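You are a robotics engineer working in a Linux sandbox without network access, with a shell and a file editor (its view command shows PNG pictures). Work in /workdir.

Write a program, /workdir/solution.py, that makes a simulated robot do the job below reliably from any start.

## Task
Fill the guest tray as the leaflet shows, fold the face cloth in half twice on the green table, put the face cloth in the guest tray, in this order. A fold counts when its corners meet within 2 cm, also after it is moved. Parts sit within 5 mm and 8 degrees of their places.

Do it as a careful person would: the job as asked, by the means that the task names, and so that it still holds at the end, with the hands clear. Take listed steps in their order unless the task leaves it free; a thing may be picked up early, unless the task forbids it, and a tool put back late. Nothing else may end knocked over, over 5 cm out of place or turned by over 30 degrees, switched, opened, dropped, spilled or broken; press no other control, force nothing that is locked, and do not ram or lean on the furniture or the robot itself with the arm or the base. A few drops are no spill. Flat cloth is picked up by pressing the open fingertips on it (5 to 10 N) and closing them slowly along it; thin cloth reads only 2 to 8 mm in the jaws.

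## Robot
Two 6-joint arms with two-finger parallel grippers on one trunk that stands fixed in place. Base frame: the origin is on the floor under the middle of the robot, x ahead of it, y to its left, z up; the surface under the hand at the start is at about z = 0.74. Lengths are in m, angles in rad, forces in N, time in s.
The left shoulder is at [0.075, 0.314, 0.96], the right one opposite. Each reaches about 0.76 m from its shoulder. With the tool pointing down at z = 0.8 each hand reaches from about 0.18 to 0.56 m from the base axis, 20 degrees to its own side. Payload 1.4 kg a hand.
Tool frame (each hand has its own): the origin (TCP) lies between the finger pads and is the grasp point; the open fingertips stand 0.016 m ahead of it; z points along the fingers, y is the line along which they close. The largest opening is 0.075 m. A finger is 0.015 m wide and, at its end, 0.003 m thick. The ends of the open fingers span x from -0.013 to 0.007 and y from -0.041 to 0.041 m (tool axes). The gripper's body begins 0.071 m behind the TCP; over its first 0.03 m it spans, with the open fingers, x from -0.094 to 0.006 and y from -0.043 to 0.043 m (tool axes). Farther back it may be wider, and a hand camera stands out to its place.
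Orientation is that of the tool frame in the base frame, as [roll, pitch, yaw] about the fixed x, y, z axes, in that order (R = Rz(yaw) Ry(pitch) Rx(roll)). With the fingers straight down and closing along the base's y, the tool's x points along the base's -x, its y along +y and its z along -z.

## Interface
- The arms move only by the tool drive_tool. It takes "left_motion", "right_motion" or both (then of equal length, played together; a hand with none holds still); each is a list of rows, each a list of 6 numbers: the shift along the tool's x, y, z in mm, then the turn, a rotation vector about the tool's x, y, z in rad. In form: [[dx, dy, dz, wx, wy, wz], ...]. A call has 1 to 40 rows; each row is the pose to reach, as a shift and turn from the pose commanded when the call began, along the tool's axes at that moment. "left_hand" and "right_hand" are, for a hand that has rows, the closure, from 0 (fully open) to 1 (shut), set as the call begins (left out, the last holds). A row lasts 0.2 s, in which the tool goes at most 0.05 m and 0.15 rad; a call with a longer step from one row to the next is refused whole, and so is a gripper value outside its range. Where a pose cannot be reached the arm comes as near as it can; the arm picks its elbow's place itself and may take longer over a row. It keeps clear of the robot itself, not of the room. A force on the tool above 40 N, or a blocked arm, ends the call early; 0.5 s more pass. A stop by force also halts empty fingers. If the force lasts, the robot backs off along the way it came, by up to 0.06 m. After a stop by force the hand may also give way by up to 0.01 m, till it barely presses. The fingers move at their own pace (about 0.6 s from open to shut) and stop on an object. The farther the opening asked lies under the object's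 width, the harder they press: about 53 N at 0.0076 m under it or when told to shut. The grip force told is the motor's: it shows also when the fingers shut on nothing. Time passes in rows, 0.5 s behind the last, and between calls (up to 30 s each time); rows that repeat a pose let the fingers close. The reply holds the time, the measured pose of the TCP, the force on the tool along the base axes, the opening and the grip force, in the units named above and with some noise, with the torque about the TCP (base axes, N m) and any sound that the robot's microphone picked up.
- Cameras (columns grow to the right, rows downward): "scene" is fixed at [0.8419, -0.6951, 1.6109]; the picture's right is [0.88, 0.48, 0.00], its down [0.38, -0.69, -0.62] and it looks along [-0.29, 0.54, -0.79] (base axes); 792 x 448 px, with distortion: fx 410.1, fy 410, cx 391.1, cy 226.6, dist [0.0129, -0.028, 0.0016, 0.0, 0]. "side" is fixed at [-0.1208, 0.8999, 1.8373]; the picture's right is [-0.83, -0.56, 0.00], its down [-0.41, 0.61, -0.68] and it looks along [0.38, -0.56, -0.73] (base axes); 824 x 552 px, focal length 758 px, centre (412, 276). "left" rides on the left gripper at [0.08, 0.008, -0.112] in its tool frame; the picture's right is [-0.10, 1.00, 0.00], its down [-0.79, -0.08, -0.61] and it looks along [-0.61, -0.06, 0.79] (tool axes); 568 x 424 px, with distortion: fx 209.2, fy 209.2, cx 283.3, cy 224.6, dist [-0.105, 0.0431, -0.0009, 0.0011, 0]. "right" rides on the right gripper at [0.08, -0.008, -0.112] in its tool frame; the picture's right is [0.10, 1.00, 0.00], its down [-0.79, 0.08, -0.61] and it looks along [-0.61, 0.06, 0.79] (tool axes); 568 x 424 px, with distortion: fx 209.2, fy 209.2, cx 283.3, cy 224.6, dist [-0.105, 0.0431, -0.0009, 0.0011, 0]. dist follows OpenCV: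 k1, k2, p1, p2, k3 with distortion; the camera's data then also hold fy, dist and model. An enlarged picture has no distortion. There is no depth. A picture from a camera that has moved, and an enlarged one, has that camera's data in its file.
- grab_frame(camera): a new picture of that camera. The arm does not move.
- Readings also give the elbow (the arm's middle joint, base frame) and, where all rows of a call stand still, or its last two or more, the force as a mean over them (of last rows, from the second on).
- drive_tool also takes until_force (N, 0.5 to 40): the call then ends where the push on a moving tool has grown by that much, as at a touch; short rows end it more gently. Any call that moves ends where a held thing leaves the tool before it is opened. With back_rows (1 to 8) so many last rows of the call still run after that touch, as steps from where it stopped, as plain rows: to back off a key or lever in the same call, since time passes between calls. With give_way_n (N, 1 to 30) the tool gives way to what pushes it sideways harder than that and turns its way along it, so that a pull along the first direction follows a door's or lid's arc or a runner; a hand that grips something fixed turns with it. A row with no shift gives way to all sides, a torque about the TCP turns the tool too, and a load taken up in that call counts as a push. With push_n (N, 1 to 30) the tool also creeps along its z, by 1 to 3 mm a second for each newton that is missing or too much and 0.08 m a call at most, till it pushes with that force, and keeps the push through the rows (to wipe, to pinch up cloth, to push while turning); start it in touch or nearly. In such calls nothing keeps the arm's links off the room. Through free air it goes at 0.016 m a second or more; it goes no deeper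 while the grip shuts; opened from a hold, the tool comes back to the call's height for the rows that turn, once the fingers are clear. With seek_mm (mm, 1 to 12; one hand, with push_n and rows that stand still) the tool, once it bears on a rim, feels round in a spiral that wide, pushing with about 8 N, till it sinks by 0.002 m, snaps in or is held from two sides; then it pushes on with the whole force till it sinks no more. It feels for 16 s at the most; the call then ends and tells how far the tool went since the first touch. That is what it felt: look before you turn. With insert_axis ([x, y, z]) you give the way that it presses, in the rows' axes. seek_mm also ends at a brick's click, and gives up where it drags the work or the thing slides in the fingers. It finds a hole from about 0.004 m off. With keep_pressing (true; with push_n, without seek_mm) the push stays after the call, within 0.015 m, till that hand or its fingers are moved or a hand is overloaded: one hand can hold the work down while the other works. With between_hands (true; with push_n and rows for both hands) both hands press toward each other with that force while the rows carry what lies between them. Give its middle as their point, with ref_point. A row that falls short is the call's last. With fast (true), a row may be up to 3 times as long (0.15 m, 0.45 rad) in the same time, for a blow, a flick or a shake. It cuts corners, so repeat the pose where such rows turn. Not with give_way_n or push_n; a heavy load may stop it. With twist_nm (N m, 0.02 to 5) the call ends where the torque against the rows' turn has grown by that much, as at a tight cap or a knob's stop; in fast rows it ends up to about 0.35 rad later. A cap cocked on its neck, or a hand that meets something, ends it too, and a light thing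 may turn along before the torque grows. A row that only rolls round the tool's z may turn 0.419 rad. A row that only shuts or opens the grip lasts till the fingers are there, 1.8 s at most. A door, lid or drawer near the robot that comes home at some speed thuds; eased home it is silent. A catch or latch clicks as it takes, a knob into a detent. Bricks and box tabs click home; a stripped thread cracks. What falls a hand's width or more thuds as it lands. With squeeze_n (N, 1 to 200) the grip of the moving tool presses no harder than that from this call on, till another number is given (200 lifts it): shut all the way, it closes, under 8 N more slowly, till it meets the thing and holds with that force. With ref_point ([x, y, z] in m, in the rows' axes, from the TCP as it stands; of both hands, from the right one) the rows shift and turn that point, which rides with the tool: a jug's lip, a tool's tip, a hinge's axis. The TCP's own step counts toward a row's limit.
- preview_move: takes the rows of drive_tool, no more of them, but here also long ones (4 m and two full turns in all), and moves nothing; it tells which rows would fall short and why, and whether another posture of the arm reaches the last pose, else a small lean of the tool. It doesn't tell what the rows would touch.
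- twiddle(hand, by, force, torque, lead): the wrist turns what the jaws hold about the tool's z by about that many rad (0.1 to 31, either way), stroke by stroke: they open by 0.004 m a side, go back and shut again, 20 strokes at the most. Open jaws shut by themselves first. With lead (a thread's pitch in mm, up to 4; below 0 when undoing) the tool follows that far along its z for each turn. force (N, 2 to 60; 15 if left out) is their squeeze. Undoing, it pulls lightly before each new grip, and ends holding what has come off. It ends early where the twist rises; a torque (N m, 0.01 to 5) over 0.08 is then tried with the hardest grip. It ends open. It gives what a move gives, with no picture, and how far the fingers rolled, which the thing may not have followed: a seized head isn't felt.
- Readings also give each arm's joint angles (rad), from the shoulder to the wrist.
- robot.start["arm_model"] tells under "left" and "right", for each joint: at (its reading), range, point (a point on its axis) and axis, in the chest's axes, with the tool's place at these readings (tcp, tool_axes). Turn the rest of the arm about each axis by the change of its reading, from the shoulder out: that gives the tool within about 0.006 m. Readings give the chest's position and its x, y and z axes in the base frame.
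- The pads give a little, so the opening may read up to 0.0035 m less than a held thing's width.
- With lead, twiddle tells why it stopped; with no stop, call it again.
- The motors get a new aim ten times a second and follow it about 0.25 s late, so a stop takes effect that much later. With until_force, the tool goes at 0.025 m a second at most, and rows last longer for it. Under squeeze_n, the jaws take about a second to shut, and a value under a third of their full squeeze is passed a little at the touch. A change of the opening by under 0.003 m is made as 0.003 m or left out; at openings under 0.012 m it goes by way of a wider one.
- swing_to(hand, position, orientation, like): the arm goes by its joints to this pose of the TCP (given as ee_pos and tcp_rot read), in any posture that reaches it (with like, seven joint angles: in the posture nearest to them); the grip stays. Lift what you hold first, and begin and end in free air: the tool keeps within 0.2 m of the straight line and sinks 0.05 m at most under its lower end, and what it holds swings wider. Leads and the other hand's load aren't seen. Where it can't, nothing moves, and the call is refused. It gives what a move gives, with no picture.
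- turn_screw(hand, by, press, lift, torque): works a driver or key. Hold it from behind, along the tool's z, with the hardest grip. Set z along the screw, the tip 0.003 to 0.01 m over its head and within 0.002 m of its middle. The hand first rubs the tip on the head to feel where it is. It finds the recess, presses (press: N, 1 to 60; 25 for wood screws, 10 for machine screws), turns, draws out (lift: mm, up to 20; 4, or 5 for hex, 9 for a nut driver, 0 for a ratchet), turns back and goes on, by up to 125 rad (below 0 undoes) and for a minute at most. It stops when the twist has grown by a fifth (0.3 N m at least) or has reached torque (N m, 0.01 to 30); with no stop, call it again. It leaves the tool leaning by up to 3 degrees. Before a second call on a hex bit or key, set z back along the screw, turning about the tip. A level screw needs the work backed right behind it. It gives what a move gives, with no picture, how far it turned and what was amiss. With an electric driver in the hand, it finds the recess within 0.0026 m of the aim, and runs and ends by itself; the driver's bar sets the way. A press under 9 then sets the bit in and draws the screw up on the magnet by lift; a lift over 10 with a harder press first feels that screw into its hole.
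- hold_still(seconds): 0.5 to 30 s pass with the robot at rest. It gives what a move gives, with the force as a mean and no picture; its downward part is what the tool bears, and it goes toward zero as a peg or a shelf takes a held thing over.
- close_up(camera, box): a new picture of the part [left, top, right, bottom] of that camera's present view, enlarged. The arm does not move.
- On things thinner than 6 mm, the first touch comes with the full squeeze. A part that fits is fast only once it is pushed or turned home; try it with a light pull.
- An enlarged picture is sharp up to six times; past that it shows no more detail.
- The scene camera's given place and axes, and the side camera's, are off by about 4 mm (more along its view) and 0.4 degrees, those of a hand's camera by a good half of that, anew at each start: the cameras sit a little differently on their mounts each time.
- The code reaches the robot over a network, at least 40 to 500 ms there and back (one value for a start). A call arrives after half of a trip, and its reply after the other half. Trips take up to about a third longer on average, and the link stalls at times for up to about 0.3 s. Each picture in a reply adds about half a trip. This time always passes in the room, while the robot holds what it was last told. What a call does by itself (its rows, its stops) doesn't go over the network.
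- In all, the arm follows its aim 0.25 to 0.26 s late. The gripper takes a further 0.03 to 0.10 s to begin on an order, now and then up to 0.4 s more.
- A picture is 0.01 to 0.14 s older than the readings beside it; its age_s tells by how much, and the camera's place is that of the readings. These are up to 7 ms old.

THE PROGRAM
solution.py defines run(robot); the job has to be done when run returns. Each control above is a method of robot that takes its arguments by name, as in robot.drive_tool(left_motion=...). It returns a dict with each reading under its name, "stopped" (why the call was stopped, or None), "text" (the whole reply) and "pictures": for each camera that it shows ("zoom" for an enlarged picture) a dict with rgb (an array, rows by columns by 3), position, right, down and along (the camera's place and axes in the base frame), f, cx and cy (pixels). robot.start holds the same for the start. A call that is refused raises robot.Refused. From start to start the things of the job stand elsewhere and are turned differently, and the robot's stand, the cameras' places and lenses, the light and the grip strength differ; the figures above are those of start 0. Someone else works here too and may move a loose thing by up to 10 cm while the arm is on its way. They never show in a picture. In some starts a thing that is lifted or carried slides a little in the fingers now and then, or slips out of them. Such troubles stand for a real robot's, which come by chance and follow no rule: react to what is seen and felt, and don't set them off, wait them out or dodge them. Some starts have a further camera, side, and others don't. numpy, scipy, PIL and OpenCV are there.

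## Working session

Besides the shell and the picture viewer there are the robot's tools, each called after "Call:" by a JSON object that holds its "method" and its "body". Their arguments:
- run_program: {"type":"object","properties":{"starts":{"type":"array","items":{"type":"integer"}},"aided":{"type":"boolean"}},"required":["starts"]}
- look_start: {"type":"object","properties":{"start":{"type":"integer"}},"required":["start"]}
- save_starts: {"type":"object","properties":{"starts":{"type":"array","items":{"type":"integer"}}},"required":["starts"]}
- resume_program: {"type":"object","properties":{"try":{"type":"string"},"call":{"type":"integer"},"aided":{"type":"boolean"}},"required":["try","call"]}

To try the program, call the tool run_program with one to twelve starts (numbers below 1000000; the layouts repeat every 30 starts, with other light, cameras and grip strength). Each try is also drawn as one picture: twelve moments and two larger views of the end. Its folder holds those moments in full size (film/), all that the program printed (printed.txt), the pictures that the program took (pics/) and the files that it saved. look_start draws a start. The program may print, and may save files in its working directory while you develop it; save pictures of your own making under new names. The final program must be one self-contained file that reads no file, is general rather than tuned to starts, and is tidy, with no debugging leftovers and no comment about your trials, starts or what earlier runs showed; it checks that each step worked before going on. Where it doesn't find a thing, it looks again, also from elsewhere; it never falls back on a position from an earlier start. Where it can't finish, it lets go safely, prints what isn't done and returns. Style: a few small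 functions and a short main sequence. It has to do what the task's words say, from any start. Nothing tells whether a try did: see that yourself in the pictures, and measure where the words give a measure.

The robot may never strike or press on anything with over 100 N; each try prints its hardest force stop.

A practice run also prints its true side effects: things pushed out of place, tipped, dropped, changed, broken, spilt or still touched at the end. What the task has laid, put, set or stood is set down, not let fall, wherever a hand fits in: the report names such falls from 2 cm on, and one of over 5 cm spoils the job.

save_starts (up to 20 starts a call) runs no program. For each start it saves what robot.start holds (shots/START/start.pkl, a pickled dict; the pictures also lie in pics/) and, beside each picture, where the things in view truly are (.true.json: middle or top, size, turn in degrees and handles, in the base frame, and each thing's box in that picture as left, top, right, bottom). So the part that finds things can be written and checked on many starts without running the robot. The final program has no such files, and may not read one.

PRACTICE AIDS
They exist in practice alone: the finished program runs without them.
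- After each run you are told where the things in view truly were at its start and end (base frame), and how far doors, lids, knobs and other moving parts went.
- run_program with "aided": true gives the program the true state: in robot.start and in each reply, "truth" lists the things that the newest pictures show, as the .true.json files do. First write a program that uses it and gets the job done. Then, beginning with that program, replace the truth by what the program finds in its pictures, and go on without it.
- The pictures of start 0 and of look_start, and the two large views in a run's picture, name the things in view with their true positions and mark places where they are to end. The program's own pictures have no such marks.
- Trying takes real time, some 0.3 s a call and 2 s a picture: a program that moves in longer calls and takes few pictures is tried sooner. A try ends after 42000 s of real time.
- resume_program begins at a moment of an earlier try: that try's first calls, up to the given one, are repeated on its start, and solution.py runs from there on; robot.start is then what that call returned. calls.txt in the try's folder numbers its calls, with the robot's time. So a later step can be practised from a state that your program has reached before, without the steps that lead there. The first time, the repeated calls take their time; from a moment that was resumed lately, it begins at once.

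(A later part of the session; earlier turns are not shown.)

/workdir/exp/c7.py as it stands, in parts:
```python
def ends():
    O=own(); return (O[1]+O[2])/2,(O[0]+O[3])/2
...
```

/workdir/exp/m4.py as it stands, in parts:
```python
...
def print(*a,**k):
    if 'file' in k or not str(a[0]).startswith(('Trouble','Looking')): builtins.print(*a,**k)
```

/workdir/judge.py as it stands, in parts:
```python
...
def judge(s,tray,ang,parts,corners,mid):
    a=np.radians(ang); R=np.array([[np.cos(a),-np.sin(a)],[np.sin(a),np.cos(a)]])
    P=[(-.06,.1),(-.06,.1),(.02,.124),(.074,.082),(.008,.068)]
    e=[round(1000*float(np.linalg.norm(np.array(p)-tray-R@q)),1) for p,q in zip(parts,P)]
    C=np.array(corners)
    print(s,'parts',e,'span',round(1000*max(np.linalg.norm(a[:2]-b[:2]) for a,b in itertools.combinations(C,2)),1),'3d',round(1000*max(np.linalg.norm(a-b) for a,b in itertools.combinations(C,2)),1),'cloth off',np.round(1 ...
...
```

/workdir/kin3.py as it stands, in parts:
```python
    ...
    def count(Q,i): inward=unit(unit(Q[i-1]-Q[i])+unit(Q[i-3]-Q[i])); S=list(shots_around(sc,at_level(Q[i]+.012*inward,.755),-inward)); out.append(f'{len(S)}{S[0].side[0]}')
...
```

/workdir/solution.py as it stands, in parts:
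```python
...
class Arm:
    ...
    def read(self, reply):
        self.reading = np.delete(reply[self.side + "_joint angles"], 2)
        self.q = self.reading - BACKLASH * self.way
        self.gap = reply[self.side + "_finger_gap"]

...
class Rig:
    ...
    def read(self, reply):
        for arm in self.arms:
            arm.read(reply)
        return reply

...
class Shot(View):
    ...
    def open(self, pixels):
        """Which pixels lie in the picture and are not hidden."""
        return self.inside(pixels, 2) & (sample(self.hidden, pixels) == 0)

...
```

```bash
cd /workdir && python3 - <<'E'
from judge import judge
judge(216,[.49,-.192],168,[[.529,-.305],[.527,-.306],[.445,-.308],[.402,-.256],[.469,-.257]],[[0.448, -0.067, 0.749], [0.438, -0.066, 0.755], [0.438, -0.071, 0.759], [0.447, -0.074, 0.767]],[.512,-.139])
judge(217,[.494,-.202],-70,[[.567,-.112],[.569,-.112],[.619,-.179],[.598,-.243],[.562,-.187]],[[0.421, -0.308, 0.761], [0.418, -0.3, 0.767], [0.417, -0.305, 0.749], [0.423, -0.313, 0.752]],[.444,-.214])
judge(218,[.547,-.289],82,[[.44,-.335],[.441,-.337],[.426,-.253],[.476,-.203],[.482,-.271]],[[0.537, -0.357, 0.757], [0.535, -0.352, 0.749], [0.533, -0.344, 0.749], [0.545, -0.355, 0.775]],[.601,-.288])
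judge(219,[.431,-.243],40,[[.32,-.206],[.321,-.207],[.366,-.137],[.434,-.134],[.395,-.186]],[[0.37, -0.282, 0.755], [0.373, -0.281, 0.749], [0.379, -0.285, 0.767], [0.368, -0.287, 0.759]],[.467,-.276])
import glob,cv2,numpy as np
ims=[]
for r in sorted(glob.glob('runs/07[78]_*')):
    t=open(r+'/printed.txt').read()
    print(r[-3:],'troubles',t.count('Trouble:'),'meet',t.count('do not meet'),'slips',t.count('slipped'),'empty',t.count('not in the fingers'),'reseat',t.count('does not sit'))
    im=cv2.imread(r+'/film.png')[600:,680:1240].copy(); im=cv2.resize(im,None,fx=.8,fy=.8,interpolation=cv2.INTER_AREA); cv2.putText(im,r[-3:],(14,22),0,.7,(255,255,255),2); ims.append(im)
cv2.imwrite('v/ends.png',np.vstack([np.hstack(ims[i:i+4]) for i in (0,4,8)]))
E
cmp solution.py exp/final_077.py && cmp solution.py runs/078_start216/solution.py && echo same; head -30 solution.py; grep -n -i "#.*\(start\|trial\|tried\|run \)" solution.py | head; grep -n "[^.]open(" solution.py | head -5
```

```text
216 parts [2.9, 3.8, 1.2, 1.7, 1.0] span 12.0 3d 19.3 cloth off [-10.  -4.]
217 parts [0.7, 1.7, 1.7, 1.7, 1.6] span 13.9 3d 20.5 cloth off [-6.  1.]
218 parts [0.6, 2.9, 1.5, 1.3, 1.4] span 16.3 3d 30.7 cloth off [ 9. -1.]
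219 parts [1.3, 2.1, 1.9, 1.7, 1.6] span 11.2 3d 19.4 cloth off [6. 4.]
208 troubles 2 meet 2 slips 0 empty 0 reseat 1
209 troubles 2 meet 2 slips 0 empty 0 reseat 0
210 troubles 27 meet 20 slips 5 empty 3 reseat 0
211 troubles 18 meet 10 slips 2 empty 7 reseat 0
212 troubles 2 meet 1 slips 0 empty 0 reseat 0
213 troubles 0 meet 0 slips 1 empty 0 reseat 0
214 troubles 0 meet 0 slips 1 empty 1 reseat 1
215 troubles 2 meet 1 slips 0 empty 0 reseat 0
216 troubles 1 meet 1 slips 3 empty 0 reseat 0
217 troubles 1 meet 1 slips 0 empty 1 reseat 0
218 troubles 4 meet 3 slips 0 empty 1 reseat 0
219 troubles 0 meet 0 slips 0 empty 0 reseat 0
same
"""Fill the guest tray, fold the face cloth in half twice, and lay it in the tray.

The arms are first calibrated on the edges of the table and the tray. Each part is then found, picked and set
into its seat under a hand's camera. The crumpled cloth is spread, folded and carried to the tray's bay; its
corners are looked at after each of these steps, and it is folded anew unless they meet.
"""
import contextlib
import itertools
import re

import cv2
import numpy as np
from scipy import ndimage
from scipy.linalg import block_diag
from scipy.spatial import ConvexHull, cKDTree
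from scipy.spatial.transform import Rotation

# ---------------------------------------------------------------- kinematics

TABLE_Z = 0.74
SIDES = {"left": 1, "right": -1}
BASE_X, BASE_Y, SHOULDER_Z, SHOULDER_OUT = 0.06, 0.3, 0.96, 0.02
UPPER_ARM, FOREARM, FOREARM_BEND, WRIST = 0.264, np.hypot(0.245, 0.06), np.arctan2(0.06, 0.245), 0.074
WRIST_TO_TCP = np.array([0.044, 0.0, 0.1663])
TOOL_AT_REST = np.array([[0.0, 0, 1], [0, 1, 0], [-1, 0, 0]])
UP = np.array([0.0, 0.0, 1.0])


def turn(axis, angle):
    """Rotation matrix about the x (0), y (1) or z (2) axis."""
2230:        # The upper layer is laid a little askew: it will run ahead on the inside of the second fold.
490:    def open(self, pixels):
1658:def share_open(outline):
2053:        square, share = quadrangle(outline), share_open(outline)
```

View /workdir/v/ends.png

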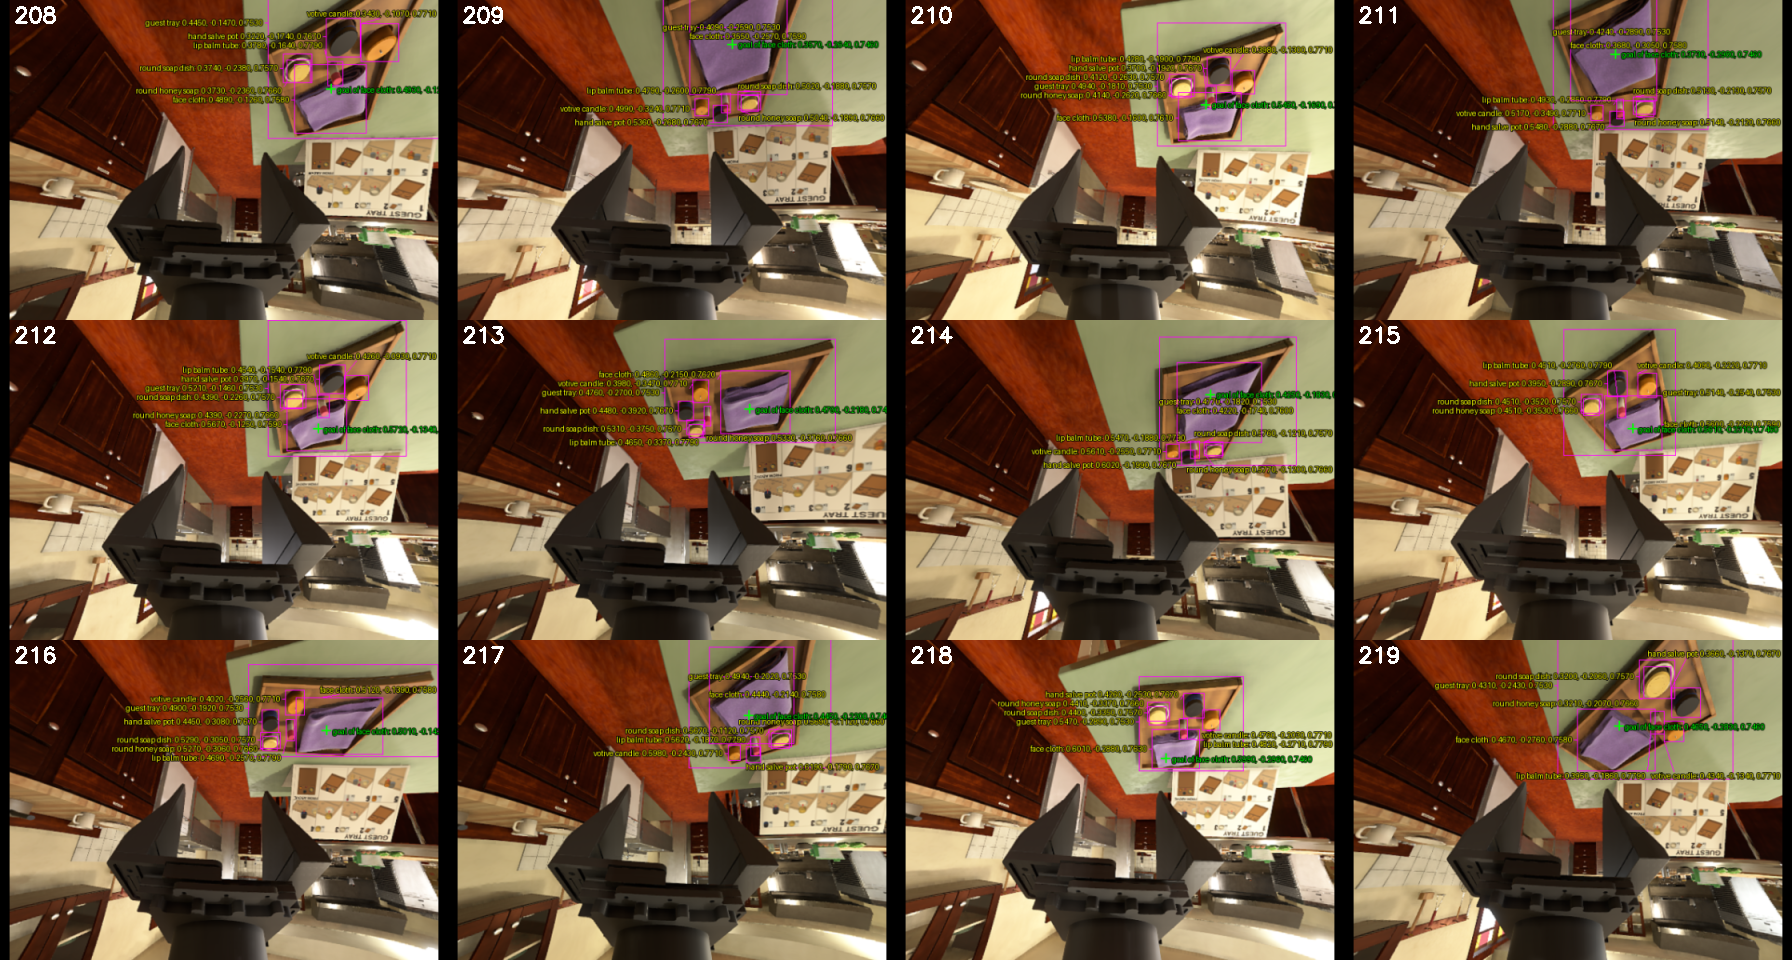

